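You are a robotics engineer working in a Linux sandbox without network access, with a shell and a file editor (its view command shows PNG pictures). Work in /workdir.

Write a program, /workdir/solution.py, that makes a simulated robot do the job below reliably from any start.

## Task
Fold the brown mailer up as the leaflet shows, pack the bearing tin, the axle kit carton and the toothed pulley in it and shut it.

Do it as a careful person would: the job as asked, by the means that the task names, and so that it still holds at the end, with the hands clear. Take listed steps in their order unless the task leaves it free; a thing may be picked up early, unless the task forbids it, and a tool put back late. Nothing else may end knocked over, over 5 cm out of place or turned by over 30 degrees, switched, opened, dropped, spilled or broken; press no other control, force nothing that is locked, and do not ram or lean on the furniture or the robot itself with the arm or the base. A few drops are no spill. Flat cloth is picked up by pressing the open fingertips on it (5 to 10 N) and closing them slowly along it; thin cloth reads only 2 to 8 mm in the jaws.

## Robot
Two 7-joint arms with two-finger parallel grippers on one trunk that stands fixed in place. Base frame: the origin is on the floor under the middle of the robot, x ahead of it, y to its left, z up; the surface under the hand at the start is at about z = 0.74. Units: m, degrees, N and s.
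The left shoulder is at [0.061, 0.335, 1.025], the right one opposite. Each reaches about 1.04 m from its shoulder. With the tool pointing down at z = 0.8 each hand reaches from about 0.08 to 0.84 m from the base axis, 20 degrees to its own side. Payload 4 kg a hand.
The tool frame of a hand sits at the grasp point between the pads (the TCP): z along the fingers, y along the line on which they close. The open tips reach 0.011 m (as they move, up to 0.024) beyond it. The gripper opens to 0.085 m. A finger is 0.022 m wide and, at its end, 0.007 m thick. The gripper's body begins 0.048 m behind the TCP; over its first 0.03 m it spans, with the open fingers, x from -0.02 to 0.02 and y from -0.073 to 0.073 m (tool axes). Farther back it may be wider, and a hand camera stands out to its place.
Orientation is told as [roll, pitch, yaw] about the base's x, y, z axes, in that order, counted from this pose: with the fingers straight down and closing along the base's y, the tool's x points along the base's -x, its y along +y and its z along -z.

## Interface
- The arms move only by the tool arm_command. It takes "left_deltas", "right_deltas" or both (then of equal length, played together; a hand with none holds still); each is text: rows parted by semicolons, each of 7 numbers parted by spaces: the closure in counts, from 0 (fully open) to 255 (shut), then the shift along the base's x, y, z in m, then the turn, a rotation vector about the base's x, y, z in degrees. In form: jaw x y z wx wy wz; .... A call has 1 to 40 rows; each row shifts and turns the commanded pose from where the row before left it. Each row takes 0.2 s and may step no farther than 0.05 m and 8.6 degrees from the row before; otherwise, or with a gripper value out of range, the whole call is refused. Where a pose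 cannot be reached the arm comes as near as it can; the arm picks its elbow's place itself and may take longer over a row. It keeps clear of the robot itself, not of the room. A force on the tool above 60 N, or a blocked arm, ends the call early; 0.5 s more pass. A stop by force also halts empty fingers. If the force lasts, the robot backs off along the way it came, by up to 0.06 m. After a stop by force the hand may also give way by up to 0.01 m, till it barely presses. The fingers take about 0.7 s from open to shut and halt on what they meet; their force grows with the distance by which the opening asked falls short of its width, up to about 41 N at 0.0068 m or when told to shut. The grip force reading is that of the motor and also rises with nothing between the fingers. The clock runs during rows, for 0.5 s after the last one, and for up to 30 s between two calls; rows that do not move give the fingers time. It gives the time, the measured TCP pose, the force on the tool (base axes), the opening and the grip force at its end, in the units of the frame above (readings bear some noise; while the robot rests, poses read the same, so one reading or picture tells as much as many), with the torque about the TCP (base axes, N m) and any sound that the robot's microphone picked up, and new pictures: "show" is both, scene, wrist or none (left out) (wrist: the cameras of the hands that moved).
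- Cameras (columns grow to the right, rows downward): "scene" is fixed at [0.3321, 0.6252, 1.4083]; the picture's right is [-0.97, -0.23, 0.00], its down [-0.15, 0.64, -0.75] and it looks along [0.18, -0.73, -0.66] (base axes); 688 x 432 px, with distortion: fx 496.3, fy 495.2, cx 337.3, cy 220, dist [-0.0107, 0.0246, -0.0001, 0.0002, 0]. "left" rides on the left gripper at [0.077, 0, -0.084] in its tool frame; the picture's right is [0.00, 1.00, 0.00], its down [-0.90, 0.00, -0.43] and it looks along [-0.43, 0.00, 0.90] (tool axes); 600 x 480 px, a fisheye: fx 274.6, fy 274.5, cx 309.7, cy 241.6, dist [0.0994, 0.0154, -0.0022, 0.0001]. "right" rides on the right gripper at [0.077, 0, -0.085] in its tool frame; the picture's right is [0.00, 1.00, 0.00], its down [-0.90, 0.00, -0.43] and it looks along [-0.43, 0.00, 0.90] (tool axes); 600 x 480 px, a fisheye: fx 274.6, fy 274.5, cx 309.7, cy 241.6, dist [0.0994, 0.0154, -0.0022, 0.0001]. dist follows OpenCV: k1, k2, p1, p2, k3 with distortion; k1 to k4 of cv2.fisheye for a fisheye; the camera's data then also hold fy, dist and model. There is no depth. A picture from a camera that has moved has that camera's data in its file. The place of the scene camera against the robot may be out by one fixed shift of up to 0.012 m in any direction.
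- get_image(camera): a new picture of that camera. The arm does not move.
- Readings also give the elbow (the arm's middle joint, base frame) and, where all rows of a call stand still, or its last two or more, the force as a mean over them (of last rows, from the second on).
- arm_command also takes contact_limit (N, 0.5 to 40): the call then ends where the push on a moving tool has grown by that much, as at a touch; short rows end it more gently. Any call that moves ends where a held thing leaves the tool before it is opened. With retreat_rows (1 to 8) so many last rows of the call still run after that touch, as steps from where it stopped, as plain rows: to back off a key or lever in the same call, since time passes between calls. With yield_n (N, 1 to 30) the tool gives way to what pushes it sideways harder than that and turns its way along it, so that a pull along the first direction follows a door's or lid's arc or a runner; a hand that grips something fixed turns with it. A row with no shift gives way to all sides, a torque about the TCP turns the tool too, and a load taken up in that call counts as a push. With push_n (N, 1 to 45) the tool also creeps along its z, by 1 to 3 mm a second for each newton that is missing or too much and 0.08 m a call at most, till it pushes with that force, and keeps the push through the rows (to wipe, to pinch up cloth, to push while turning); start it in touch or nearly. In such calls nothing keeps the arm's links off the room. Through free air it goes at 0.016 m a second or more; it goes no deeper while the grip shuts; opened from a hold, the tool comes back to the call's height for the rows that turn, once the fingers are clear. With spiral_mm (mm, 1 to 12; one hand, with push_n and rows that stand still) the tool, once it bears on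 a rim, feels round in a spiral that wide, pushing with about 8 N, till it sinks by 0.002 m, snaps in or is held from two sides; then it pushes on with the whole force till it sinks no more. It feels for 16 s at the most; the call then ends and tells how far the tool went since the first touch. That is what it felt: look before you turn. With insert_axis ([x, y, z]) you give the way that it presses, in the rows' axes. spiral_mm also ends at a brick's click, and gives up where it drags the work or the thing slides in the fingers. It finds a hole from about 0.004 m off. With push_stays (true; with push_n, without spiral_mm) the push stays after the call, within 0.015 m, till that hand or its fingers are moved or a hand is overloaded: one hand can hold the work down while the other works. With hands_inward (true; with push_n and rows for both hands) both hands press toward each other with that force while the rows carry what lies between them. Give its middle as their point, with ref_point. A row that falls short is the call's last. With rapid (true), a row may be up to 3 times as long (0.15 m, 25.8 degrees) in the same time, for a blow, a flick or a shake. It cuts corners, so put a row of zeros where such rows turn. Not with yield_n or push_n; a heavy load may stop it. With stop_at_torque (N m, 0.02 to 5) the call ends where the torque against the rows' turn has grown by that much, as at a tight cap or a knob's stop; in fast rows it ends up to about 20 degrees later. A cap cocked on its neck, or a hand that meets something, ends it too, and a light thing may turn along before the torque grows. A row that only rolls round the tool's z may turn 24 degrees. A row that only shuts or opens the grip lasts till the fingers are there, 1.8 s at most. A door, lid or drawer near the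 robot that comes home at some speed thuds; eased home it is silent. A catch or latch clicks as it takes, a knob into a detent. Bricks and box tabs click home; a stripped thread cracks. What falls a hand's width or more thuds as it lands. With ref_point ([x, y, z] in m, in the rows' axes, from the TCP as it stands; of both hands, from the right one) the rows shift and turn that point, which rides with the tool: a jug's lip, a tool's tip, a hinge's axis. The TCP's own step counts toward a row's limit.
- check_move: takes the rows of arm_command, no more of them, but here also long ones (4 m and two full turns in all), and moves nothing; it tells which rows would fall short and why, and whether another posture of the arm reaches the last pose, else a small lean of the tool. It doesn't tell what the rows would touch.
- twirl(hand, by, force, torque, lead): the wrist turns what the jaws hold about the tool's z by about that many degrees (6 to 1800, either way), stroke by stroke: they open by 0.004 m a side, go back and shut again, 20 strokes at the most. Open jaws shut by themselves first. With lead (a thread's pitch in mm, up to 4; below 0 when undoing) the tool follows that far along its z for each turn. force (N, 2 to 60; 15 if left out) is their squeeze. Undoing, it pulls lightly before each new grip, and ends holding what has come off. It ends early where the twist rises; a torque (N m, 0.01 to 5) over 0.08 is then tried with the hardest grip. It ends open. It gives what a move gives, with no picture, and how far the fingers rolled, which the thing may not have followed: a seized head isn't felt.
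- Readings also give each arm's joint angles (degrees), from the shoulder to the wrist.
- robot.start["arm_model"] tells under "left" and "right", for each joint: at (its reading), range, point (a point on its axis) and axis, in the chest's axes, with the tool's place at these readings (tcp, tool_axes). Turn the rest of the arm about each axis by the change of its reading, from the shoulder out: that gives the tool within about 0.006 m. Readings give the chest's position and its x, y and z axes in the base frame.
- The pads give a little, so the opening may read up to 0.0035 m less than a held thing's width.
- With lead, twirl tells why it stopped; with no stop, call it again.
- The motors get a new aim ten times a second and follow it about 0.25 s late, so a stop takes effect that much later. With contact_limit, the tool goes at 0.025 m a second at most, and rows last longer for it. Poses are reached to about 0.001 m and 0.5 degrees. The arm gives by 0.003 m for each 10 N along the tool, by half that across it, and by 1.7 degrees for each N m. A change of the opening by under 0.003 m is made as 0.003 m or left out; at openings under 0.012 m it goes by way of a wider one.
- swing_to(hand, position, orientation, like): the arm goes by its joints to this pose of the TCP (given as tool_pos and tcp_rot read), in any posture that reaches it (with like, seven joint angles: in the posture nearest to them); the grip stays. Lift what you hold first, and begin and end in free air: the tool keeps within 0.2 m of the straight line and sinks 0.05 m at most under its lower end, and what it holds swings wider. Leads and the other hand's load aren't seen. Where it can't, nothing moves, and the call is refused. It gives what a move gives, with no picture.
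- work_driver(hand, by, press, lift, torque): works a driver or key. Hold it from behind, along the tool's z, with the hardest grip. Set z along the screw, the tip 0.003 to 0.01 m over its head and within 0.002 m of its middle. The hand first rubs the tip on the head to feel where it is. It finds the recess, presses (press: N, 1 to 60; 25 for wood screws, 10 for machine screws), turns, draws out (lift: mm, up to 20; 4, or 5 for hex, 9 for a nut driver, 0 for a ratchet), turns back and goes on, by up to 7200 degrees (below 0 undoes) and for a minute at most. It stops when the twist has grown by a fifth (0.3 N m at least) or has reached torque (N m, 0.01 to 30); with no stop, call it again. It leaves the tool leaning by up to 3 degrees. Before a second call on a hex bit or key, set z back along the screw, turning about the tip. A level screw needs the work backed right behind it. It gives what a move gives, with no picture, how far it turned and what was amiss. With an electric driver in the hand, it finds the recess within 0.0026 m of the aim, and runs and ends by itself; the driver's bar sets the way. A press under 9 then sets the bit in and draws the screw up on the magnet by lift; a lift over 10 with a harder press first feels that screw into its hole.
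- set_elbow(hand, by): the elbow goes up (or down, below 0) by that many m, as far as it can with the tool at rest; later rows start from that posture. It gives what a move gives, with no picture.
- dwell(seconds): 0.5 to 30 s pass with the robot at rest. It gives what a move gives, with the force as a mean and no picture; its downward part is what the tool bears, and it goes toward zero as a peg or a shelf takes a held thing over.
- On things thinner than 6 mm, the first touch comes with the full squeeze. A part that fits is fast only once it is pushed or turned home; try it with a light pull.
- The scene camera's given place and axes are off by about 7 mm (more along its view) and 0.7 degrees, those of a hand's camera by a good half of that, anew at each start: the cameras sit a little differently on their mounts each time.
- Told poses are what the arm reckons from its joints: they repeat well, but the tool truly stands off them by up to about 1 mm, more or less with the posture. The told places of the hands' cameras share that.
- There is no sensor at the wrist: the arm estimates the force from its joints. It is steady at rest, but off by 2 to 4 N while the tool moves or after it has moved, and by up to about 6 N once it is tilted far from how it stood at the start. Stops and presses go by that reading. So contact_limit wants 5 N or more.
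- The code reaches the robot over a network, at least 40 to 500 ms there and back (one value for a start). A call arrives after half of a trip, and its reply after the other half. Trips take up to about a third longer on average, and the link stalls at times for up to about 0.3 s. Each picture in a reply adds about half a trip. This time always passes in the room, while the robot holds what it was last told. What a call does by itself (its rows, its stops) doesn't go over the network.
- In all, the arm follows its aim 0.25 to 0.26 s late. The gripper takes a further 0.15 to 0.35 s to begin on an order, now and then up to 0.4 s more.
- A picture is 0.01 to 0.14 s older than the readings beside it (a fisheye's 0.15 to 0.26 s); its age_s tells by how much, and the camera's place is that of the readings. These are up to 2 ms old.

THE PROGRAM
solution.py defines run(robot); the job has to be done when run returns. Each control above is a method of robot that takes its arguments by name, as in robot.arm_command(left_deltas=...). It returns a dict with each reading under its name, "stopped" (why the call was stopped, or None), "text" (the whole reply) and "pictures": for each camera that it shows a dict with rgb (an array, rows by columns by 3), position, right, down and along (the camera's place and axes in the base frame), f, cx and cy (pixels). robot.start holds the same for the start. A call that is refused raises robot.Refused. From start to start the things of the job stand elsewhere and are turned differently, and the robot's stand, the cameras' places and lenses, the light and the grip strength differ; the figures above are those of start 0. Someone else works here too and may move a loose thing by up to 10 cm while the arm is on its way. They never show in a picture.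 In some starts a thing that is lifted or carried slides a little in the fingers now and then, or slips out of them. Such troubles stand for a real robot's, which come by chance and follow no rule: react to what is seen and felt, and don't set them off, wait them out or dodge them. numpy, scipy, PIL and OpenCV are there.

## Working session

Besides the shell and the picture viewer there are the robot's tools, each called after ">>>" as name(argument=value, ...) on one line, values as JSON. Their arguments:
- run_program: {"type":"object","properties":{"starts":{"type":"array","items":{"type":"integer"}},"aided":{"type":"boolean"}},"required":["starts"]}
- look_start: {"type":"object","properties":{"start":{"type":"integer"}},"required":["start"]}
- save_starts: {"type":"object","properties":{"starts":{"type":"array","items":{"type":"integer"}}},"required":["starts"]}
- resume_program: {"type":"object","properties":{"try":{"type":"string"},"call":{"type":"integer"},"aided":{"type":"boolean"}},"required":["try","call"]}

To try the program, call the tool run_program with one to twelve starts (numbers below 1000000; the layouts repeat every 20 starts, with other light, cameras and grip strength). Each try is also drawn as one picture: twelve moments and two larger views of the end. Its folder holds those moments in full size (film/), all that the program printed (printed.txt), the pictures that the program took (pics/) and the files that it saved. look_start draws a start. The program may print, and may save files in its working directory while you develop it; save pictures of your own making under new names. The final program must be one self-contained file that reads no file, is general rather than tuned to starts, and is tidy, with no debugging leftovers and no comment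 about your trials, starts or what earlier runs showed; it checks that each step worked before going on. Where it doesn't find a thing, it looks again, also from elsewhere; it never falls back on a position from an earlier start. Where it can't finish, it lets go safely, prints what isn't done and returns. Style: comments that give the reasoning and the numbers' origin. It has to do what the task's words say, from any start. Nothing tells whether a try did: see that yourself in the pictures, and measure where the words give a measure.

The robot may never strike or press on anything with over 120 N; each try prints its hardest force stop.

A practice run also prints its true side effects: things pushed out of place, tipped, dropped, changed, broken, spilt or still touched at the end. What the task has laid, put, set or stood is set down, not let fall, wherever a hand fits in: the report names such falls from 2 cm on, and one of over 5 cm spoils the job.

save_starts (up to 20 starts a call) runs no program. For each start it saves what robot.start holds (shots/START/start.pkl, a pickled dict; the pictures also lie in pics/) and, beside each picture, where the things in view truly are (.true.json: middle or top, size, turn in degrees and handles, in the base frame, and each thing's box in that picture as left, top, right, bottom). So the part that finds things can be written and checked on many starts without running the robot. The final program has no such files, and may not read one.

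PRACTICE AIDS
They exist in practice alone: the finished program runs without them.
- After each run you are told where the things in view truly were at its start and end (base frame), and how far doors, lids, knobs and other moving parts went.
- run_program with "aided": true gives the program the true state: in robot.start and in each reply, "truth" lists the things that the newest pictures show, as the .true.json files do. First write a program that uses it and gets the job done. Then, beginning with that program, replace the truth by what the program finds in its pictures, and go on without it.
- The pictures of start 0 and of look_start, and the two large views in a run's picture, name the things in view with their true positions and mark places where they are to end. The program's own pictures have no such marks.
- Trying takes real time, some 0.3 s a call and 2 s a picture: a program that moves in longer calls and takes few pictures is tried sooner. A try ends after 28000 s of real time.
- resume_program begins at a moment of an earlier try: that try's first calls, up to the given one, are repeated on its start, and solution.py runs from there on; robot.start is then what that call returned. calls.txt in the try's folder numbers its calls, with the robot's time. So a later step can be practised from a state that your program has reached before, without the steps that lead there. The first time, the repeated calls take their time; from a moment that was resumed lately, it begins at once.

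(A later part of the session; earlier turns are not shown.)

```bash
cd /workdir/src; cat p3_eyes.py
```

```text
# ---------------------------------------------------------------- the pictures

MATCH = 0.15  # a right fit leaves under a tenth of the card unexplained, a wrong one a third
PIXEL = 1 / 275  # about what one pixel of a hand's camera spans, in radians


def square(n):
    return np.ones((n, n), np.uint8)


def grown(mask, n):
    return cv2.dilate(np.uint8(mask), square(n)) > 0


def opened(mask, n):
    return cv2.morphologyEx(np.uint8(mask), cv2.MORPH_OPEN, square(n)) > 0


def blobs(mask, least):
    """The connected parts of a mask that have at least that many pixels, the largest first."""
    _, labels, stats, _ = cv2.connectedComponentsWithStats(np.uint8(mask))
    areas = stats[1:, cv2.CC_STAT_AREA]
    return [labels == i + 1 for i in np.argsort(-areas) if areas[i] >= least]


def thinned(rows, most):
    return rows[np.linspace(0, len(rows) - 1, most).astype(int)] if len(rows) > most else rows


class View:
    """A picture from a hand's fisheye camera, its pixels sorted by colour.

    Colours are log ratios of red and blue to green, counted from the table's own, which takes out
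    the light and the camera's cast. Card is warmer than the table by about 0.8 (red minus blue).
    """

    def __init__(self, hand, picture, error):
        self.hand, self.lens = hand, picture
        self.told_at = 1000 * np.array(picture['position'])
        self.told_R = np.stack([picture[axis] for axis in ('right', 'down', 'along')], 1)
        self.mount(error)
        rgb = cv2.GaussianBlur(np.float32(picture['rgb']), (0, 0), 0.7) + 4
        self.pixels = np.moveaxis(np.indices(rgb.shape[:2])[::-1], 0, -1)
        red, blue, light = np.log(rgb[..., 0] / rgb[..., 1]), np.log(rgb[..., 2] / rgb[..., 1]), rgb.mean(2)
        x, y = np.moveaxis(self.on_plane(self.pixels)[..., :2], -1, 0)
        grey = (abs(x - 500) < 150) & (abs(y) < 600) & (abs(red - blue + 0.1) < 0.3) & (abs(red + blue) < 0.3) & (light > 70)
        if grey.sum() < 500:
            grey = light >= np.median(light)
        self.red, self.blue = red - np.median(red[grey]), blue - np.median(blue[grey])
        self.light = light / np.median(light[grey])
        self.warmth, self.chroma = self.red - self.blue, np.hypot(self.red, self.blue)
        self.hue = np.degrees(np.arctan2(self.blue, self.red))
        self.glare = rgb.min(2) > 240
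        self.card = (self.warmth > 0.45) & (abs(self.hue + 50) < 18) & (self.light > 0.12)
        self.table = opened((self.chroma < 0.16) & (self.light > 0.5), 3)

    def mount(self, error):
        """Moves the camera from its told place: a shift and a turn along its own axes."""
        self.at = self.told_at + self.told_R @ error[:3]
        self.R = self.told_R @ Rotation.from_rotvec(np.radians(error[3:])).as_matrix()

    def bent(self, angle):
        return angle * np.polyval([*self.lens['dist'][::-1], 1], angle ** 2)

    def project(self, points):
        x, y, z = np.moveaxis((points - self.at) @ self.R, -1, 0)
        aside = np.hypot(x, y) + 1e-9
        scale = self.bent(np.minimum(np.arctan2(aside, z), 1.5)) / aside
        return np.stack([self.lens['f'] * x * scale + self.lens['cx'], self.lens['fy'] * y * scale + self.lens['cy']], -1)

    def rays(self, pixels):
        """Unit vectors in the camera's axes."""
        x, y = (pixels[..., 0] - self.lens['cx']) / self.lens['f'], (pixels[..., 1] - self.lens['cy']) / self.lens['fy']
        aside, angles = np.hypot(x, y) + 1e-9, np.linspace(0, 1.5, 300)
        angle = np.interp(aside, self.bent(angles), angles)
        return np.stack([x / aside * np.sin(angle), y / aside * np.sin(angle), np.cos(angle)], -1)

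    def on_plane(self, pixels, height=0.0):
        """Where these pixels' rays come down to that height over the table; far off if they never do."""
        rays = self.rays(pixels) @ self.R.T
        return self.at + rays * (TABLE + height - self.at[2]) / np.minimum(rays[..., 2:], -1e-3)

    def sample(self, image, points):
        """The image's values where these points show, and 0 outside the picture."""
        column, row = np.moveaxis(np.round(self.project(points)).astype(int), -1, 0)
        inside = (column >= 0) & (column < image.shape[1]) & (row >= 0) & (row < image.shape[0])
        return np.where(inside, image[row * inside, column * inside], 0)

    def trace(self, near, far):
        """Finds card against the table between these x; beyond, the floor and the leaflet's drawings are brown too."""
        x, y = np.moveaxis(self.on_plane(self.pixels)[..., :2], -1, 0)
        zone = (x > near) & (x < far) & (abs(y) < 560)
        card = opened(self.card & zone, 3)
        table = sum(blobs(self.table & zone, 600), np.zeros_like(zone))  # but not what shows through the slots
        self.verdict = card.astype(np.int8) - table
        probes = self.pixels[::8, ::8][self.verdict[::8, ::8] != 0]
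        self.probes, self.probe_is_card = self.rays(probes), card[probes[:, 1], probes[:, 0]]
        level, between = self.warmth - 0.36, grown(card, 7) & grown(table, 7) & zone
        outline = []
        for step in ((0, 1), (1, 0)):
            beside = np.roll(level, (-step[1], -step[0]), (0, 1))
            crossing = between & (level * beside < 0)
            outline.append(self.pixels[crossing] + np.outer(level[crossing] / (level - beside)[crossing], step))
        self.outline = self.rays(thinned(np.vstack(outline), 700))
        return self


# ---------------------------------------------------------------- matching the mailer to pictures

def slab(outline):
    return np.array([(u, v, w) for w in (0, CARD) for u, v in outline], float)


SLABS = {name: slab(panel.outline) for name, panel in PANELS.items()}
FIRST_CORNER = np.cumsum([0] + [len(corners) for corners in SLABS.values()])


def corners_at(angles):
    """The corners of all panels in one array, in the mailer's frame."""
    return np.vstack([SLABS[name] @ R.T + t for name in PANELS for R, t in [placing(name, angles)]])


def normals(a, b):
    n = np.cross(a, b)
    return n / np.linalg.norm(n, axis=-1, keepdims=True)


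def nearest_edges(view, corners, rays):
    """How many pixels each ray passes outside the mailer's silhouette, and the two corners of the edge it is nearest.

    Each panel is convex, so it shows as a convex cone; the mailer is the union of those cones.
    """
    seen = (corners - view.at) @ view.R
    distance, edges = np.full(len(rays), np.inf), np.zeros((len(rays), 2), int)
    for first, last in zip(FIRST_CORNER, FIRST_CORNER[1:]):
        own = seen[first:last]
        flat = own @ axes(-own.mean(0), np.array([0.6, 0.8, 1e-3]))
        ring = first + cv2.convexHull(np.float32(flat[:, :2] / np.maximum(flat[:, 2:], 1)), returnPoints=False).ravel()
        pairs = np.stack([np.roll(ring, -1), ring], 1)
        outside = rays @ normals(seen[pairs[:, 0]], seen[pairs[:, 1]]).T / PIXEL
        nearer = outside.max(1) < distance
        distance[nearer], edges[nearer] = outside.max(1)[nearer], pairs[outside.argmax(1)[nearer]]
    return distance, edges


def mismatch(views, corners):
    """The area in which pictures and model disagree about what is card, as a part of the card's area."""
    wrong = 0
    for view in views:
        distance, _ = nearest_edges(view, corners, view.probes)
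        wrong += np.sum(np.where(view.probe_is_card, distance, -distance) > 2)
    return wrong / max(1, sum(view.probe_is_card.sum() for view in views))


def fit_outline(views, model, guess, spread):
    """The parameters for which model(parameters), the mailer's corners, best follows the traced outlines.

    Gauss-Newton with weights that shut out points ever nearer the silhouette, so that a hand in
    the way does no harm. `spread` tells how far each parameter may reasonably be from its guess.
    """
    def residuals(values, edges):
        corners, parts = model(values), []
        for view, pairs in zip(views, edges):
            seen = (corners - view.at) @ view.R
            # The traced outline runs 0.7 pixels inside the card's true edge.
            parts.append(np.sum(view.outline * normals(seen[pairs[:, 0]], seen[pairs[:, 1]]), 1) / PIXEL + 0.7)
        return np.concatenate(parts)

    values = np.array(guess, float)
    for reach_px in (24, 16, 12, 8, 6, 5, 4, 3, 3, 2.5, 2.5):
        corners = model(values)
        edges = [nearest_edges(view, corners, view.outline)[1] for view in views]
        off = residuals(values, edges)
        slope = np.stack([residuals(values + 0.01 * step, edges) - off for step in np.eye(len(values))], 1) / 0.01
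        weight = np.maximum(0, 1 - (off / reach_px) ** 2) ** 2 / 10  # some ten neighbours err together
        prior = 1 / np.square(spread)
        values -= np.linalg.solve(slope.T * weight @ slope + np.diag(prior), slope.T * weight @ off + prior * (values - guess))
    model(values)
    return values


def lattice(panel):
    outline = np.float32(panel.outline)
    return np.reshape([(u, v, CARD) for u in range(-220, 221, 22) for v in range(-110, 290, 22)
                       if cv2.pointPolygonTest(outline, (u, v), False) > 0], (-1, 3))


def likely_places(views, angles, xs, ys, yaws):
    """Of a grid of places, a few distinct ones at which most of the mailer would show as card."""
    spots = np.vstack([lattice(panel) @ R.T + t for name, panel in PANELS.items() for R, t in [placing(name, angles)]])
    origins = np.array([(x, y, TABLE) for x in xs for y in ys], float)
    scores = np.array([sum(view.sample(view.verdict, origins[:, None] + spots @ rot(W, yaw).T).sum(1) for view in views)
                       for yaw in yaws])
    places = []
    for turn, origin in zip(*np.unravel_index(np.argsort(-scores, axis=None)[:300], scores.shape)):
        place = Frame(*origins[origin, :2], yaws[turn])
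        if all(place.apart(other) > 50 for other in places):
            places.append(place)
    return places[:4]


# ---------------------------------------------------------------- the things to pack in pictures

def coloured_blobs(view, item):
    """The pixels of each patch in the thing's colour. Glare may turn much of the carton pale or white."""
    tint = (abs(wrap(view.hue - item.hue)) < 20) & (view.light > 0.15)
    strong = opened(tint & (view.chroma > (0.18 if item.is_round else 0.5)), 2)
    if strong.sum() < 25:
        return []
    patch = tint & (view.chroma > 0.45 * np.median(view.chroma[strong]))  # about halfway across a blurred edge
    if not item.is_round:
        patch |= opened(tint & (view.chroma > 0.12) & (view.light > 1.1) | view.glare, 3)
    joined = cv2.morphologyEx(np.uint8(opened(patch, 2)), cv2.MORPH_CLOSE, square(7))
    return [view.pixels[blob] for blob in blobs(joined, 80) if np.sum(blob & strong) > 25]


def sighting(view, item, floor):
    """Where the thing lies if this picture shows all of its top, else None.

    Its shaded sides may or may not pass for its colour, so it is placed by the edges of its top
    that face away from the camera.
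    """
    for pixels in coloured_blobs(view, item):
        points = view.on_plane(pixels, floor + item.height)
        (x, y), size, yaw = cv2.minAreaRect(np.float32(points[:, :2]))
        away = np.array([x, y, TABLE]) - view.at
        frame = Frame(x, y, np.degrees(np.arctan2(away[1], away[0])) if item.is_round else yaw + 90 * (size[0] < size[1]))
        local, slant = frame.to_local(points)[:, :2], (away @ frame.R)[:2] / -away[2]
        half, allowed = np.array([item.length, item.width]) / 2, 3 + 2 * PIXEL * norm(away)
        extra = local.max(0) - local.min(0) - 2 * half
        whole = (pixels.min(0) > 2).all() and (pixels.max(0) < view.pixels[-1, -1] - 2).all()
        if whole and norm(slant) < 1.4 and all(extra > -allowed) and all(extra < allowed + item.height * abs(slant)):
            middle = (local.max(0) + local.min(0) + extra * np.clip(4 * slant, -1, 1)) / 2
            return Frame(*frame.to_base([*middle, 0])[:2], frame.yaw)
    return None


class Eyes:
    """Keeps the mailer and the things to pack up to date from the hands' cameras."""

    def __init__(self, robot, box):
        self.robot, self.box = robot, box
        self.mounts = {k: np.zeros(6) for k in SIDE}
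        self.table_edge = self.leaflet_x = None
        self.latest = []

    def pictures(self, hands=SIDE):
        self.latest = [View(k, self.robot.get_image(camera=SIDE[k])['pictures'][SIDE[k]], self.mounts[k]) for k in hands]
        return self.latest

    def find_bounds(self, views):
        """Finds the table's front edge and the nearest point of the leaflet's foot."""
        xs, ys = np.arange(100, 900, 4.0), np.arange(-500, 501, 4.0)
        grid = np.stack([*np.meshgrid(xs, ys, indexing='ij'), np.full((len(xs), len(ys)), TABLE)], -1)
        table = sum(view.sample(view.table, grid) for view in views) > 0
        self.table_edge = xs[np.argmax(table.mean(1) > 0.5)]
        # The leaflet's white is warmer than the table by 0.16; two cameras must agree on it.
        paper = sum(view.sample((abs(view.warmth - 0.19) < 0.09) & (view.light > 1.0), grid) for view in views) > 1
        parts = blobs(opened(paper & (grid[..., 0] > self.table_edge + 350), 2), 150)
        self.leaflet_x = min([xs[-1]] + [grid[part][:, 0].min() - 8 for part in parts])

    def traced(self, views):
        return [view.trace(self.table_edge + 6, self.leaflet_x) for view in views]

    def survey(self, views):
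        """Finds the flat blank anywhere on the table, and from it how the cameras sit on their mounts."""
        def model(values):
            for view in views:
                view.mount(values[3:9] if view.hand == RIGHT else values[9:])
            return Frame(*values[:3]).to_base(flat)

        self.find_bounds(views)
        self.traced(views)
        flat = corners_at({})
        for place in likely_places(views[-2:], {}, np.arange(self.table_edge + 60, 680, 20), np.arange(-300, 301, 20), np.arange(-180, 180, 8)):
            # The task gives the cameras' errors: some 4 mm, more along the view, and 0.4 degrees in all.
            values = fit_outline(views, model, [*place] + [0] * 12, [50, 50, 20] + [4, 4, 8, 0.3, 0.3, 0.3] * 2)
            self.fitness = [mismatch([view], model(values)) for view in views]
            if max(self.fitness) < MATCH:
                self.box.frame, self.mounts = Frame(*values[:3]), {RIGHT: values[3:9], LEFT: values[9:]}
                return True
        return False

    def find_item(self, item, views, floor=0.0):
        """Takes the thing's place from the nearest camera that shows all of it."""
        found = [(norm(frame.origin - view.at), frame) for view in views for frame in [sighting(view, item, floor)] if frame]
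        if found:
            item.frame = min(found)[1]
        return bool(found)

    def spot_item(self, item, views, floor=0.0):
        """The middle of the largest patch in the thing's colour: rough, but it does for a thing partly hidden."""
        patches = [(len(pixels), view.on_plane(pixels, floor + item.height).mean(0).tolist())
                   for view in views for pixels in coloured_blobs(view, item)]
        patches = [(size, spot) for size, spot in patches if self.table_edge < spot[0] < self.leaflet_x and abs(spot[1]) < 620]
        return np.array(max(patches)[1]) if patches else None

    def match(self, views, frame, creases):
        """The mailer's place and creases that best fit the pictures, from a guess of the place."""
        def corners(frame, angles):
            return frame.to_base(corners_at(angles))

        def refined(frame, angles):
            values = fit_outline(views, lambda values: corners(Frame(*values[:3]), {**angles, **dict(zip(spread, values[3:]))}),
                                 [*frame] + [angles[name] for name in spread], [20, 20, 10, *spread.values()])
            return Frame(*values[:3]), {**angles, **dict(zip(spread, values[3:]))}

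        angles = self.box.angles
        spread = dict.fromkeys(creases, 10)
        if angles[wall(BACK)] > 30:  # the lid is up in the air, where it may have been brushed
            spread = {**dict.fromkeys(['lid', 'tuck flap', *map(wing, SIDE), *map(wall, END)], 2), **spread}
        frame, angles = refined(frame, angles)
        for name in creases:  # a crease may be too far off for the fit to find it
            def cost(angle):
                return mismatch(views, corners(frame, {**angles, name: angle})) + abs(angle - angles[name]) / 1e4

            best = min([angles[name], *range(-20, 131, 8)], key=cost)
            if best != angles[name]:
                frame, angles = refined(frame, {**angles, name: best})
        return mismatch(views, corners(frame, angles)), frame, angles

    def choose_shape(self, views, shapes):
        """Of these sets of crease angles, takes the one that looks most like the pictures."""
        self.traced(views)
        self.box.angles.update(min(shapes, key=lambda shape: mismatch(
            views, self.box.frame.to_base(corners_at({**self.box.angles, **shape})))))

    def follow_mailer(self, views, creases):
        """Updates the mailer's place and these creases. If it isn't where it was, 15 cm around are searched."""
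        self.traced(views)
        x, y, yaw = self.box.frame
        best = self.match(views, self.box.frame, creases)
        if best[0] > MATCH / 3:
            around = np.arange(-150, 151, 12)
            for place in likely_places(views, self.box.angles, x + around, y + around, yaw + np.arange(-48, 49, 6))[:2]:
                best = min(best, self.match(views, place, creases), key=lambda found: found[0])
        self.fitness = best[0]
        if best[0] > MATCH:
            return False
        self.box.frame = best[1]
        self.box.angles.update(best[2])
        return True
```

```bash
cd /workdir/src; cat p4_moves.py; cat main_dev.py; cat build.sh
```

```text
# ---------------------------------------------------------------- where the hands go, in the mailer's frame

def on_face(point, normal, R, gap=0.0):
    """The fingertips (each 22 by 7 at its end) just touch a face at that point."""
    return Pose(point + normal * (11 * abs(R[:, 0] @ normal) + (7 + gap / 2) * abs(R[:, 1] @ normal)), R, gap)


def pressing(u, v, up, camera, gap=0.0, w=CARD):
    return on_face(np.array([u, v, w], float), W, axes(up, camera), gap)


def viewing(k):
    """Beside the mailer, clear of the upright lid, with the camera looking in and down on all of it."""
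    return Pose(np.array([k * 200.0, -10, 150]), axes(W + k * U, -k * U))


def overlooking(k):
    """The camera over the open box, so that no wall hides its floor."""
    return viewing(k)._replace(tip=np.array([k * 10.0, -38, 165]))


def flap_hold(k):
    """Two fingertips 92 apart on the flat side flap, far enough out for a wing to swing past."""
    return pressing(k * 205, 0, W + 0.55 * k * U, -k * U, OPEN)


def front_grip(k, wall_angle, gap=0.0):
    """The fingers astride the front wall beside its notch, with no camera toward the other hand."""
    R, t = placing(wall(FRONT), {wall(FRONT): wall_angle})
    return Pose(R @ np.array([k * 30, -102, CARD / 2]) + t, R @ axes(0.3 * k * U - V, k * U), gap)


def tipping(k, pose, angle):
    """The pose turned with the box as that is tipped onto its bottom edge on side k."""
    R, edge = rot(V, k * angle), k * OUTER_CREASE * U
    return pose._replace(tip=edge + R @ (pose.tip - edge), R=R @ pose.R)


def pad_edge_at(point, lean, outward, camera, gap, finger):
    """The end of the outer (+1) or inner (-1) pad at a point, the wrist leaning outward."""
    inward = W * sin(lean) - outward * cos(lean)
    return Pose(point + finger * inward * gap / 2, axes(outward * sin(lean) + W * cos(lean), camera), gap)


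def lifting(hinge, outward, length, angle, lean):
    """Where the end of a finger has to be to carry the free edge of a flap up to that angle.

    Nothing gets under card that lies flat, so at first the finger presses on the cut edge (5 mm of
    give in the arm make about 10 N) and lifts it by friction. Once there is room the fingertip
    slides 12 mm under the flap and simply pushes it.
    """
    along, below = outward * cos(angle) + W * sin(angle), outward * sin(angle) - W * cos(angle)
    point = np.array([*hinge, CARD / 2]) + below * CARD / 2
    if angle >= 70:
        return point + along * (length - 12)
    point += along * (length - np.interp(angle, [20, 45], [5.3, 0]))
    return point - (outward * sin(lean) + W * cos(lean)) * np.interp(angle, [30, 70], [0, 12])


def ear_lift(e, angle):
    """The outer pad of the half-open right hand lifts an ear, which so ends up between the fingers."""
    lean = np.interp(angle, [0, 10], [8, 20])
    return pad_edge_at(lifting((EAR_CREASE, e * 88), U, 51, angle, lean), lean, U, e * V, 36.0, 1)


def ear_grip(e, wall_angle, ear_angle=None, gap=0.0, off=0.0):
    """The right hand holds the right ear of an end wall by its faces.

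    The ear is flattened as the wall rises, and bent back a little past 110 degrees, where the hand
    would otherwise come down on the side flap.
    """
    if ear_angle is None:
        ear_angle = np.interp(wall_angle, [0, 88, 110, 146], [80, 0, -5, -25])
    R, t = placing(ear(RIGHT, e), {wall(e): wall_angle, ear(RIGHT, e): ear_angle})
    slant, v = (26, 96) if e == BACK else (16, 101)
    return Pose(R @ np.array([104, e * v, CARD / 2 + off]) + t, R @ axes(U * cos(slant) + e * V * sin(slant), e * V), gap)


def ear_push(k, e, wall_angle, ear_angle, off=0.0):
    """The shut fingers on the outside of an ear, 30 mm above the wall's crease.

    At the back the hand starts low, to pass under the lid's wing, and ends leaning away from the lid.
    """
    point, normal = outer_face(ear(k, e), {wall(e): wall_angle, ear(k, e): ear_angle},
                               k * (EAR_CREASE + np.interp(ear_angle, [45, 90], [41, 36])), e * (BACK_CREASE + 30), off)
    steps = [-10, 20, 45, 65, 90, 130, 170]
    out = np.interp(ear_angle, steps, [62, 62, 58, 48, 34, 15, 0] if e == BACK else [20, 20, 20, 20, 20, 12, 0])
    forward = np.interp(ear_angle, steps, [-14, -8, 5, 14, 21, 25, 26] if e == BACK else [0, 0, 0, 0, -2, -6, -8])
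    return on_face(point, normal, axes(W + k * U * tan(out) - V * tan(forward) / cos(out), -V))


def back_nudge(k, wall_angle, off=0.0):
    """The shut fingers on the outside of the back wall; they come from the side, under the lid's wing."""
    face = outer_face(wall(BACK), {wall(BACK): wall_angle}, k * 68, BACK_CREASE + 52, off)
    return on_face(*face, axes(0.8 * k * U + 0.55 * V + 0.45 * W, V))


def side_scoop(k):
    """The shut fingers 12 mm under the end of a side flap that has been tipped 40 mm off the table."""
    return Pose(np.array([k * 214.0, -6, 11]), axes(k * U * sin(50) + W * cos(50), -V), 0.0)


def side_fork(k, outer, bend):
    """The inner finger rolls the inner wall over while the outer one comes up behind the outer wall.

    `bend` is the sum of the two upper creases. A crease yields at about 14 degrees, and the one
    nearer the base bears the greater moment, so it takes nearly all of the first 100 degrees.
    """
    inner = np.interp(bend, [0, 26, 103], [0, 13, 13])
    names = side_panels(k)
    total = outer + bend
    point, _ = outer_face(names[2], dict(zip(names, (outer, bend - inner, inner))),
                          k * (INNER_CREASE + np.interp(total, [100, 180], [46, 38])), -6,
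                          np.interp(total, [50, 100, 180], [9, 7, 1]))
    return pad_edge_at(point, np.interp(total, [40, 100, 140, 180], [62, 55, 42, 32]), k * U, -V, 57.0, -1)


def side_pinch(k, lean, w, gap=57.0, u=92):
    """The outer pad at the outside of the side wall, the inner one on the inner wall."""
    return pad_edge_at(np.array([k * u, -6.0, w]), lean, k * U, -V, gap, 1)


def side_press(u, w, gap):
    """The fingers astride a side wall. The palm is 72 behind their tips, as high as the wall; leaning makes it touch first."""
    return Pose(np.array([u, 14.0, w]), axes(W - V * tan(28), -V), gap)


def wall_pinch(k, gap=0.0):
    """The fingers astride the front half of a finished side wall."""
    return Pose(np.array([k * 85.0, -22, 48]), axes(W - 0.05 * V, -V), gap)


def wing_axes(k, angles):
    """The hand comes from the side, a little from above, its pads parallel to the lid."""
    return placing('lid', angles)[0] @ axes(k * U * cos(15) + V * sin(15), V)


def wing_push(k, angles, wing_angle, off=0.0, gap=60.0):
    """The front finger of the open hand on the outside of a wing; the other one is behind the lid."""
    point, normal = outer_face(wing(k), {**angles, wing(k): wing_angle}, k * (WING_CREASE + 48), LID_CREASE + 60, off)
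    R = wing_axes(k, angles)
    y = R[:, 1] * np.sign(R[:, 1] @ placing('lid', angles)[0] @ W)
    corners = [-3.5 * y, 3.5 * y, 8.5 * y - 8 * R[:, 2]]  # the fingertip's section; its back is slanted
    stand_off = 11 * abs(R[:, 0] @ normal) + max(-corner @ normal for corner in corners)
    return Pose(point + normal * stand_off - y * (gap / 2 + 3.5), R, gap)


def lid_grip(k, angles, gap=0.0, u=55):
    """The fingers astride the lid and the wing folded flat on it."""
    R, t = placing('lid', angles)
    return Pose(R @ np.array([k * u, LID_CREASE + 70, CARD]) + t, wing_axes(k, angles), gap)


def tuck_push(k, angles, tuck_angle, distance, off=0.0):
    """The shut fingers on the outside of the tuck flap, that far from its crease."""
    forward = np.interp(tuck_angle + angles['lid'], [60, 180], [0, 28])
    # Near the hand that holds the lid, so that the push does not twist the lid in its fingers.
    face = outer_face('tuck flap', {**angles, 'tuck flap': tuck_angle}, -k * 20, TUCK_CREASE + distance, off)
    return on_face(*face, axes(W + 0.25 * k * U - V * tan(forward), -V))


def lid_press(k, angles, off=0.0):
    """The shut fingers on top of the lid, just behind the tuck flap."""
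    return on_face(*outer_face('lid', angles, k * 10, TUCK_CREASE - 15, off), axes(W + 0.25 * k * U - 0.1 * V, -V))


# ---------------------------------------------------------------- DEV wrapper
import pickle, sys, traceback
np.set_printoptions(precision=1, suppress=True, linewidth=200)
def short(k): return ''.join(w[0] for w in k.split()).upper() if ' ' in k else k
LOG = open('log.txt', 'w'); JOINTS = open('joints.txt', 'w'); say = print
def print(*a, **k): say(*a, file=LOG, flush=True, **k)
class Counted:
    def __init__(s, robot, n): s.r, s.n, s.start, s.Refused, s.T, s.seen = robot, n, robot.start, robot.Refused, {}, {}; s.upd(robot.start)
    def upd(s, r):
        seen = {t['name'].replace('brown mailer ', ''): t for t in r.get('truth', []) or []}; s.T.update(seen); s.seen.update(seen)
    def __getattr__(s, name):
        def call(**kw):
            r = getattr(s.r, name)(**kw); s.n += 1; s.upd(r); s.t = r.get('time_s', 0)
            if r.get('stopped') or 'out of reach' in r['text']: print('  #%d STOP %s' % (s.n, tag()), (r.get('stopped') or '')[:70] if 'left the tool' in r['text'] else r['text'][:1100].replace('\n', '; '))
            if 'left_elbow' in r: say(s.n, name, tag(), *[np.int32(np.round(np.array(r[h + x]) * f)) for h in ('left', 'right') for x, f in (('_joint angles', 1), ('_elbow', 1000), ('_wrist_force', 1))], file=JOINTS, flush=True)
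            return r
        return call
def tag():
    f = sys._getframe(2); t = []
    while f and f.f_code.co_name != 'run':
        if f.f_code.co_name not in ('look', 'follow_mailer', '<lambda>', '<genexpr>', 'move', 'go', 'go_both', 'call', 'log', 'peek', '<listcomp>', 'attempt'): t.append(f.f_code.co_name)
        f = f.f_back
    return '<'.join(t[:2])
def tf(t): return Frame(1000 * t['centre'][0], 1000 * t['centre'][1], t['yaw'])
RealEyes = Eyes
class Eyes(RealEyes):
    old = {}
    def pictures(s, hands=SIDE):
        s.robot.seen = {}; return RealEyes.pictures(s, hands)
    def log(s, what):
        S = s.robot.seen; A = s.box.angles; now = {k: (round(A[k]), round(S[k]['now']) if k in S else None) for k in A}
        ch = {k: a for k, a in now.items() if abs(a[0] - s.old.get(k, (0, 0))[0]) > 2 or a[1] is not None and abs(a[1] - (s.old.get(k, (0, 0))[1] or 0)) > 2}
        s.old = {**s.old, **ch}; m = S.get('brown mailer')
        print('#%d %s %s' % (s.robot.n, tag(), what), '(%.0f %.0f %.0f)' % s.box.frame, 'err %.1f %.1f %.1f' % tuple(np.array(s.box.frame) - tf(m)) + (' TILT%d' % m['tilt'] if m['tilt'] else '') if m else '',
              ' '.join('%s=%d' % (short(k), a) + ('' if b is None else '/%d' % b) for k, (a, b) in ch.items()))
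    def peek(s):
        if s.robot.T: s.pictures(); s.robot.get_image(camera='scene'); s.log('peek')
    def tab(s, k, what):
        s.pictures(); S = s.robot.T
        if not S: return
        o, t, i = [S[n]['now'] for n in side_panels(k)]
        print('   TAB %s %.1f %.1f %.1f u=%.2f w=%.2f' % (what, o, t, i, 88.3 + 69 * cos(o) + 6.7 * cos(o + t) + 69.3 * cos(o + t + i), 1.5 + 69 * sin(o) + 6.7 * sin(o + t) + 69.3 * sin(o + t + i)),
              [n[-9:] for n in side_panels(k) if n not in s.robot.seen], [S[n]['now'] for n in (ear(k, 1), ear(k, -1), wall(1), wall(-1))])
    def survey(s, views):
        ok = RealEyes.survey(s, views); print('survey', ok, s.table_edge, s.leaflet_x, np.array(s.fitness) * 100, *s.mounts.values())
        if ok: s.log('')
        return ok
    def follow_mailer(s, views, creases):
        b = dict(frame=tuple(s.box.frame), angles=dict(s.box.angles), creases=creases, hands=[v.hand for v in views], seen=s.robot.seen)
        ok = RealEyes.follow_mailer(s, views, creases); s.log('%s%.0f%%' % ('' if ok else 'LOST ', 100 * s.fitness)); LOOKS[s.robot.n] = b
        return ok
    def find_item(s, item, views, floor=0.0):
        before = item.frame; ok = RealEyes.find_item(s, item, views, floor); t = s.robot.seen.get(item.name)
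        if sys._getframe(1).f_code.co_name not in ('look', 'get_ready') or ok and norm(before.origin - item.frame.origin) > 12:
            print('#%d %s' % (s.robot.n, tag()), item.name[:4], '(%.0f %.0f %.0f)' % item.frame if ok else 'NOT FOUND', '' if not t else 'true (%.0f %.0f %.0f)' % tf(t) + (' z%.0f tilt%d' % (1000 * t['centre'][2], t['tilt'])) * bool(t['tilt'] or t['centre'][2] > .753))
        return ok
LOOKS = {}
def state(job):
    return dict(frame=job.box.frame and tuple(map(float, job.box.frame)), angles={k: float(a) for k, a in job.box.angles.items()}, mounts={k: m.tolist() for k, m in job.eyes.mounts.items()},
                bounds=[x and float(x) for x in (job.eyes.table_edge, job.eyes.leaflet_x)], items=[(i.frame and tuple(map(float, i.frame)), i.packed) for i in job.items],
                workplace=job.workplace and tuple(map(float, job.workplace)), call=job.eyes.robot.n, t=job.arms.reading['time_s'])
def run(robot):
    if 'left_tool_pos' not in robot.start: robot.start.update(robot.dwell(seconds=0.5))
    FIRST, LAST, STATE = min(PLANS, key=lambda p: abs(p[2]['t'] - robot.start['time_s']) if p[2] else 0)
    job = Job(Counted(robot, STATE['call'] if STATE else 0)); states = {}
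    if STATE:
        job.box.frame, job.workplace = Frame(*STATE['frame']), Frame(*STATE['workplace']); job.box.angles.update(STATE['angles'])
        job.eyes.mounts = {k: np.array(m) for k, m in STATE['mounts'].items()}; job.eyes.table_edge, job.eyes.leaflet_x = STATE['bounds']
        for i, (f, p) in zip(job.items, STATE['items']): i.frame, i.packed = Frame(*f), p
    try:
        for i, (name, step) in enumerate(job.steps()):
            if FIRST <= i <= LAST:
                states[i] = state(job); print('==', i, name, 't=%.0f call=%d' % (job.arms.reading['time_s'], job.eyes.robot.n))
                job.attempt(step) if hasattr(job, 'attempt') else step()
        states[LAST + 1] = state(job); print('DONE t=%.0f' % job.arms.reading['time_s']); say('DONE')
    except Exception as t:
        print('TROUBLE', t, [job.arms.reading[h + '_joint angles'] for h in ('left', 'right')], traceback.format_exc()[-900:] if not isinstance(t, Trouble) else '')
        say('TROUBLE in', name, str(t)[:100]); job.eyes.pictures(); robot.get_image(camera='scene')
    pickle.dump(dict(states=states, looks=LOOKS, last=state(job)), open('log.pkl', 'wb'))
#!/bin/bash
# build.sh [first:last[:RUNDIR] ...] : dev build (real eyes + logging to log.txt); RUNDIR gives the state to resume from
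cd /workdir/src; (cat p1_shape.py p2_arms.py p3_eyes.py p4_moves.py p5_job.py; python3 - "$@" <<'P'
import pickle,sys
P=[]
for a in sys.argv[1:] or ['0:99']:
    f,l,*r=a.split(':'); s=None
    if r:
        s=pickle.load(open('/workdir/runs/%s/log.pkl'%r[0],'rb'))['states'][int(f)]
        s['t']=float(open('/workdir/runs/%s/calls.txt'%r[0]).read().split('\n%d '%s['call'])[1].split()[0]); print(r[0],'resume at call',s['call'],s['t'],file=sys.stderr)
    P.append((int(f),int(l),s))
print('PLANS=',P)
P
cat main_dev.py) > ../solution.py; python3 -m py_compile ../solution.py
```

```bash
cd /workdir/src; sed -n 1,400p p5_job.py
```

```text
# ---------------------------------------------------------------- laying out the table

def distance_to_blank(frame, point):
    """From a point of the table to the flat blank lying at that frame; below 0 on it."""
    u, v = frame.to_local(point)[:2]
    return -max(cv2.pointPolygonTest(np.float32(panel.outline), (float(u), float(v)), True) for panel in PANELS.values())


def sliding_path(start, goal, leaflet_x):
    """Small steps from one place of the flat blank to another, pulled back from the leaflet."""
    corners = np.array([(u, v, 0) for panel in PANELS.values() for u, v in panel.outline], float)
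    limit = leaflet_x - 12
    at_first = max(limit, start.to_base(corners)[:, 0].max())
    path = []
    for part in np.linspace(0, 1, int(start.apart(goal) / 12) + 2):
        frame = start.toward(goal, part)
        over = frame.to_base(corners)[:, 0].max() - np.interp(part, [0, 0.3], [at_first, limit])
        path.append(frame._replace(x=frame.x - max(0, over)))
    return path


def caging(corner, slack, w):
    """The shut fingers in a corner between an ear and a side flap, the camera toward the other hand."""
    a, b = corner
    return Pose(np.array([a * (137.3 + 11 + slack), b * (58.2 + 8 + slack), w]), axes(W, -a * U), 0.0)


def best_cage(path):
    """The pair of opposite corners in which the hands can follow most of the path, and how much."""
    def possible(corners, frame):
        poses = {k: caging(corners[k], 0, 0).in_base(frame) for k in SIDE}
        across = poses[LEFT].tip - poses[RIGHT].tip
        # Beyond 72 degrees one arm would have to reach over the other.
        return across[1] > norm(across) * cos(72) and all(258 < stretch(k, poses[k]) < 720 for k in SIDE)

    def followed(corners):
        return len(list(itertools.takewhile(lambda frame: possible(corners, frame), path)))

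    pairs = [{RIGHT: (a, b), LEFT: (-a, -b)} for a in (1, -1) for b in (1, -1)]
    corners = max(pairs, key=lambda pair: (followed(pair), pair[RIGHT][0]))
    return corners, followed(corners)


# x, distance from the middle, height, heading and inward lean of the hands as they look over the table.
TOUR = ((460, 230, 200, 90, 40), (500, 200, 260, 178, 0), (450, 270, 280, 10, 0), (480, 370, 250, 90, 30),
        (560, 230, 260, 90, 30), (400, 340, 280, 140, 0))

# Where a thing goes in the box, and how the hand leans there: `forward` keeps the gripper's body
# off the upright lid, `inward` its knuckles off the side walls.
Slot = namedtuple('Slot', 'u v forward inward')
SLOTS = {'bearing tin': Slot(-26, 29, 20, 14), 'axle kit carton': Slot(37, 6, 10, 17), 'toothed pulley': Slot(-20, -18, 0, 10)}

# Outer wall, wall top and inner wall as a side flap may be met: flat, sprung back from each stage of the roll, rolled.
SIDE_SHAPES = ((0, 0, 0), (22, 5, 5), (46, 8, 5), (48, 42, 15), (50, 45, 55), (90, 90, 90))


# ---------------------------------------------------------------- the job

class Job:
    def __init__(self, robot):
        self.arms = Arms(robot)
        self.box = Mailer()
        self.items = [Item('bearing tin', 49, 49, 132), Item('axle kit carton', 84, 34, -84), Item('toothed pulley', 51, 51, 56)]
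        self.eyes = Eyes(robot, self.box)
        self.workplace = None

    # ------------------------------------------------------------ small moves

    def go(self, k, *poses, **options):
        return self.arms.move({k: [pose.in_base(self.box.frame) for pose in poses]}, **options)

    def go_both(self, ways, **options):
        return self.arms.move({k: [pose.in_base(self.box.frame) for pose in poses] for k, poses in ways.items()}, **options)

    def told(self, k):
        return self.arms.told[k].in_frame(self.box.frame)

    def felt(self, k):
        return self.arms.measured(k).in_frame(self.box.frame)

    def withdraw(self, *hands):
        """Straight up, then out to the side from where the hand looks on."""
        frame = self.box.frame if self.box.angles[wall(BACK)] > 30 else self.workplace
        ways = {}
        for k in hands:
            if norm(self.arms.told[k].tip - viewing(k).in_base(frame).tip) < 8:
                continue
            up = self.arms.told[k].in_frame(frame).raised_to(140)
            up = up.shifted(V * np.clip(-12 - up.tip[1], -10, 0))  # away from the lid
            out = up._replace(tip=np.array([k * max(170, k * up.tip[0]), -20, up.tip[2]]))  # it turns beside the box only
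            ways[k] = [pose.in_base(frame) for pose in (up, out, viewing(k), viewing(k))]
        if ways:
            self.arms.move(ways)
        for k in hands:
            if k in ways:
                self.arms.settle(k)
            if self.arms.wrist_flipped(k):
                # A swing may stray by 200 mm, so it is made well away from the lid.
                far = viewing(k).shifted(140 * k * U + 110 * W).in_base(frame)
                self.arms.move({k: [far]})
                self.arms.swing(k, far)
                self.arms.move({k: [viewing(k).in_base(frame)] * 2})

    def let_go(self):
        """Sets down or releases what the hands hold, and backs them out the way they point."""
        for k in SIDE:
            self.arms.settle(k)
            if self.arms.gap(k) > self.arms.told[k].gap + 1.5:
                if self.arms.gap(k) > 25:  # one of the things, not card
                    self.set_down(k)
                self.arms.move({k: [self.arms.told[k].with_gap(min(OPEN, self.arms.gap(k) + 16))] * 3})
        for k in SIDE:
            if self.arms.told[k].tip[2] < TABLE + 140 or abs(self.told(k).tip[0]) < 150:
                self.arms.move({k: [self.arms.told[k].drawn_back(85).slow(15)]})
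            self.withdraw(k)

    def set_down(self, k):
        """Lowers a held thing till it bears, beside the box unless it is inside already."""
        pose = self.told(k)
        if abs(pose.tip[0]) < 150 and pose.tip[2] > 50:
            pose = pose.raised_to(105)
            self.go(k, pose, pose.shifted((k * 190 - pose.tip[0]) * U))
        self.go(k, self.told(k).shifted(-self.told(k).tip[2] * W).slow(5), contact_limit=8)

    def look(self, *creases, hands=SIDE):
        """Updates the mailer's place, these creases and the loose things; returns how far the mailer had moved."""
        before, views = self.box.frame, self.eyes.pictures(hands)
        if not self.eyes.follow_mailer(views, creases):
            raise Trouble('the mailer does not look as it should')
        for item in self.loose_items():
            self.eyes.find_item(item, views)
        return before.apart(self.box.frame)

    def press(self, k, pose, force):
        """Comes down on the card from just above it and keeps pressing; returns the height it stands at."""
        self.go(k, pose.shifted(15 * W), pose.shifted(3 * W).slow(6))
        self.bear_down(k, force)
        return self.felt(k).tip[2] - pose.tip[2]

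    def bear_down(self, k, force):
        self.go(k, *[self.told(k)] * 5, push_n=force, push_stays=True)
        self.arms.settle(k)

    def hold_down(self, k, pose, height=60):
        """One hand pins the mailer to the table. It looks again on the way, in case the mailer was moved."""
        for _ in range(4):
            up = self.told(k).raised_to(height)
            self.go(k, up._replace(R=pose.R), pose.raised_to(up.tip[2]), *[pose.raised_to(height)] * 2)
            if self.look() < 4:
                break
        off = self.press(k, pose, 22)
        if abs(off) > 5:
            raise Trouble('the %s hand came down %.0f mm off the card' % (SIDE[k], off))

    def lift_flap(self, k, lift):
        """Brings a flat flap upright while the other hand holds the card behind its crease."""
        start = lift(0)
        beside = start.shifted(12 * k * U)
        self.go(k, beside.raised_to(max(100, self.told(k).tip[2])), beside.shifted(15 * W), beside.shifted(15 * W))
        self.arms.settle(k)
        # The edge is only 3 mm high, so the table is felt for rather than trusted to the millimetre.
        self.go(k, beside.shifted(4 * W).slow(6), beside.shifted(-2.5 * W).slow(2.5), beside.shifted(-2.5 * W))
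        down = (np.clip(self.felt(k).tip[2] - beside.tip[2], -2.5, 2) - 0.7) * W
        self.go(k, beside.shifted(down), start.shifted(down).slow(3.1), start.shifted(down))
        print('edge', down[2].round(1), self.felt(k).tip - start.tip, self.arms.force(k))
        self.go(k, *[lift(a).shifted(down * max(0, 1 - a / 10))
                     for a in (1, 2, 4, 6, 9, 12, 16, 20, 25, 30, 36, 43, 50, 57, 64, 72, 80, 90)])

    # ------------------------------------------------------------ the things to pack

    def loose_items(self):
        return [item for item in self.items if not item.packed]

    def over_floor(self, point):
        return all(abs(self.box.frame.to_local(point)[:2]) < (EAR_CREASE, BACK_CREASE))

    def nearer_hand(self, item):
        return LEFT if item.frame.y > self.box.frame.y else RIGHT

    def grasp_for(self, k, item, forward):
        """The grasp, in the base frame, that leaves the fingers and the elbow most room.

        The hand leans about the line on which it closes, so the pads stay upright on the thing.
        """
        if item.is_round:
            headings = np.arange(40, 221, 15)
        else:
            along = -k * item.frame.yaw % 180
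            headings = [h for h in (along, along + 180) if 10 < h < 300]
        centre = item.frame.origin + W * item.height / 2
        depth = (item.height / 2 - 3.8 - 11 * sin(forward)) / cos(forward)  # the pads' corners clear flat card

        def grasp(heading):
            R = upright(k, heading)
            R = rot(R[:, 1], -forward) @ R
            return Pose(centre + depth * R[:, 2], R, item.width)

        def room(heading):
            pose = grasp(heading)
            fingers = [centre + side * pose.R[:, 1] * (item.width / 2 + 16) for side in (1, -1)]
            gaps = [distance_to_item(other, finger) - 13 for finger in fingers
                    for other in self.loose_items() if other is not item]
            return min([20, stretch(k, pose) - 255] + gaps) - abs(heading - 90) / 100

        return grasp(max(headings, key=room))

    def still_there(self, item, k):
        """From close above, sees whether the thing lies within 12 mm of where it was, and notes just where."""
        before, views = item.frame, self.eyes.pictures([k])
        if self.eyes.find_item(item, views):
            turn = 0 if item.is_round else wrap(item.frame.yaw - before.yaw, 180)
            item.frame = item.frame._replace(yaw=before.yaw + turn)
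            return item.frame.apart(before, 40) < 12
        spot = self.eyes.spot_item(item, views)
        if spot is not None and distance_to_item(item, spot) < 0:  # glare hides a part of it
            return True
        self.search(item)
        return False

    def pick(self, item, forward):
        """Grips a thing and lifts it a little. Returns the hand and the grasp."""
        for _ in range(5):
            k = self.nearer_hand(item)
            if self.box.angles[wall(BACK)] > 30:
                self.pull_clear(k, item)
            grasp, before = self.grasp_for(k, item, forward), item.frame
            ready = grasp._replace(gap=min(OPEN, item.width + 18))
            high = max(self.arms.told[k].tip[2], TABLE + 120)
            self.arms.move({k: [self.arms.told[k].raised_to(high), ready.raised_to(high), *[ready.shifted(45 * W)] * 2]})
            self.arms.settle(k)
            if self.still_there(item, k):
                grasp, ready = (pose.in_frame(before).in_base(item.frame) for pose in (grasp, ready))
                self.arms.move({k: [ready.shifted(20 * W)]})
                if not self.arms.move({k: [ready.slow(5)]}, contact_limit=10):
                    shut = grasp.with_gap(item.width - 12)
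                    self.arms.move({k: [shut] * 3})
                    if self.holds(k, item):
                        return k, grasp
                self.arms.move({k: [self.arms.told[k].with_gap(ready.gap), ready.shifted(60 * W)]})
            if self.nearer_hand(item) != k:
                self.withdraw(k)
        raise Trouble('the %s could not be picked up' % item.name)

    def holds(self, k, item):
        return item.width - 7 < self.arms.gap(k) < item.width + 4

    def drag(self, k, start, goal):
        """Presses the shut fingertips on a thing's top and slides it; they grip better than what it lies on."""
        self.withdraw(k)
        self.go(k, viewing(k)._replace(R=start.R), start.drawn_back(110), start.drawn_back(22).slow(20))
        self.go(k, *[self.told(k)] * 3, push_n=5)
        self.arms.settle(k)
        self.go(k, self.told(k).shifted(goal - start.tip).slow(6), push_n=5)
        self.arms.settle(k)
        self.go(k, self.told(k).drawn_back(110).slow(20))
        self.withdraw(k)

    def pull_clear(self, k, item):
        """Draws a thing out sideways if it lies so near the box that the hand would meet a wall or a wing."""
        if self.over_floor(item.frame.origin):
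            raise Trouble('the %s has fallen into the box' % item.name)
        u, v, _ = self.box.frame.to_local(item.frame.origin)
        if abs(u) < 165 and self.box.angles[side_panels(k)[0]] > 45:
            start = pressing(u, v, W + 0.6 * k * U - (0.25 * V if v < BACK_CREASE else -0.25 * V), -V, w=item.height)
            self.drag(k, start, start.tip + (k * 185 - u) * U)
            self.look()

    def search(self, item):
        """Looks for a thing in the box and over the whole table."""
        self.withdraw(*SIDE)
        if not self.eyes.find_item(item, self.eyes.pictures()):
            found = any(self.eyes.find_item(item, views) for views in self.tour())
            self.withdraw(*SIDE)
            if not found:
                raise Trouble('the %s is nowhere to be seen' % item.name)

    def tour(self):
        """Yields pictures of the table from one pair of places after another, with the wrists turned between."""
        for x, y, z, heading, lean in TOUR:
            poses = {k: Pose(np.array([x, -k * y, TABLE + z]), rot(U, k * lean) @ upright(k, heading)) for k in SIDE}
            self.arms.move({k: [self.arms.told[k].raised_to(TABLE + 200), pose, pose] for k, pose in poses.items()})
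            yield self.eyes.pictures()

    def park(self, item, is_free):
        """Sets a thing down at the nearest spot that the folding leaves alone."""
        others = [other for other in self.items if other is not item]
        spots = [np.array([x, y, TABLE]) for x in range(360, 601, 20) for y in range(-560, 561, 20)
                 if self.eyes.table_edge + 70 < x < self.eyes.leaflet_x - 110 and y * item.frame.y > 0]
        spots.sort(key=lambda spot: norm(spot - item.frame.origin))
        spot = next((spot for spot in spots if is_free(spot, item.radius + 10)
                     and all(distance_to_item(other, spot) > item.radius + 35 for other in others)), None)
        if spot is None:
            raise Trouble('there is no room for the ' + item.name)
        k, grasp = self.pick(item, 0 if stretch(self.nearer_hand(item), Pose(item.frame.origin, STRAIGHT_DOWN)) > 275 else 12)
        shut = self.arms.told[k]
        there = shut.shifted(spot - item.frame.origin)
        self.arms.move({k: [shut.shifted(24 * W).slow(12), there.shifted(24 * W).slow(25), there.shifted(0.5 * W).slow(6)]}, carrying=True)
        shift = self.arms.told[k].tip - shut.tip
        item.frame = item.frame._replace(x=item.frame.x + shift[0], y=item.frame.y + shift[1])
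        loose = self.arms.told[k].with_gap(min(OPEN, item.width + 14))
        self.arms.move({k: [loose, loose, loose.shifted(90 * W), loose.shifted(90 * W)]})
        self.still_there(item, k)

    # ------------------------------------------------------------ getting ready

    def survey(self):
        first = Frame(460, 0, -90)
        # The hand that starts nearer the middle goes first, to make room for the other.
        for k in sorted(SIDE, key=lambda k: -k * self.arms.told[k].tip[1]):
            self.arms.swing(k, viewing(k).shifted(30 * k * U + 50 * W).in_base(first))
        views = []
        for more in self.tour():
            views = views[-4:] + more  # three turns of each wrist tell how its camera sits
            if len(views) == 6 and self.eyes.survey(views):
                break
        else:
            raise Trouble('the mailer is nowhere to be seen')
        # Square to the robot, the lid away from it; 230 leave room for a hand behind the upright lid.
        self.workplace = Frame(np.clip(self.eyes.leaflet_x - 230, 440, 470), 0.0, -90.0)
        for item in self.items:
            if not self.eyes.find_item(item, views):
                self.search(item)
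        self.withdraw(*SIDE)

    def clear_table(self, path, slack=0):
        """Moves aside whatever the blank would sweep, or a hand would meet at the side flaps."""
        def is_free(point, radius):
            u, v, _ = self.workplace.to_local(point)
            in_reach = abs(u) < 305 + radius and -200 < v < 130 + radius
            return not in_reach and all(distance_to_blank(frame, point) > radius + 25 for frame in path[1::2])

        for _ in range(7):
            in_the_way = [item for item in self.items if not is_free(item.frame.origin, item.radius - slack)]
            if not in_the_way:
                return
            self.park(max(in_the_way, key=lambda item: abs(item.frame.y)), is_free)
        raise Trouble('the table could not be cleared')

    def square_up(self):
        """Slides the flat blank into place, caged between two fingertips."""
        goal = self.workplace._replace(x=min(self.workplace.x, self.eyes.leaflet_x - 312))  # the blank is 298 long
        for _ in range(7):
            self.clear_table(sliding_path(self.box.frame, goal, self.eyes.leaflet_x))
            if self.box.frame.apart(goal) < 15:
                return
            self.withdraw(*SIDE)
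            path = sliding_path(self.box.frame, goal, self.eyes.leaflet_x)
            corners, count = best_cage(path)
            if count < 2:
                raise Trouble('the blank lies out of reach')
            self.go_both({k: [self.told(k).raised_to(110), caging(corners[k], 9, 110), caging(corners[k], 9, 70)] for k in SIDE})
            for k in SIDE:
                self.arms.settle(k)
            if self.look() > 10:
                continue
            self.go_both({k: [caging(corners[k], 9, 10), caging(corners[k], 9, 0.4).slow(4), caging(corners[k], 1.5, 0.4).slow(4)]
                          for k in SIDE})
            self.arms.move({k: [caging(corners[k], 1.5, 0.4).in_base(frame) for frame in path[1:count]] for k in SIDE})
            self.box.frame = path[count - 1]
            self.go_both({k: [caging(corners[k], 5, 0.4), caging(corners[k], 5, 20).slow(10), caging(corners[k], 5, 60)] for k in SIDE})
            self.withdraw(*SIDE)
            self.look()
        raise Trouble('the blank could not be slid into place')

    def carry_back(self, k):
        """Slides the box to the workplace by what the hand holds of it."""
        self.arms.move({k: [self.told(k).in_base(self.workplace).slow(12)]})
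        self.box.frame = self.workplace

    def get_ready(self, *creases):
        """Sees how things stand before a step, and puts right what has been moved since the last."""
        angles = self.box.angles
        self.withdraw(*SIDE)
        if not self.eyes.follow_mailer(self.eyes.pictures(), creases):
            found = any(self.eyes.follow_mailer(views, creases) for views in self.tour())
            self.withdraw(*SIDE)
            if not found:
                raise Trouble('the mailer does not look as it should')
        for item in self.loose_items():
            self.eyes.find_item(item, self.eyes.latest)
        if angles[wall(BACK)] < 5:
            self.square_up()
        elif angles[wall(FRONT)] > 55 and angles['lid'] < 20 and self.box.frame.apart(self.workplace) > 35:
            self.take_front_wall(RIGHT)
            self.carry_back(RIGHT)
            self.leave_front_wall(RIGHT)
            self.look(*map(wall, END))
        if angles[side_panels(LEFT)[0]] < 80:
            self.clear_table([self.box.frame] * 2, slack=25)
            self.withdraw(*SIDE)

    # ------------------------------------------------------------ folding

    def take_ear(self, e):
        """The right hand grips the right ear of an end wall, as a handle for it; the left one pins the blank."""
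        angles = self.box.angles
        if angles[wall(e)] < 20:
            self.hold_down(LEFT, pressing(-38, e * 88, W - 0.5 * U, U, 40.0), 60 + 3 * angles[wall(e)])
```

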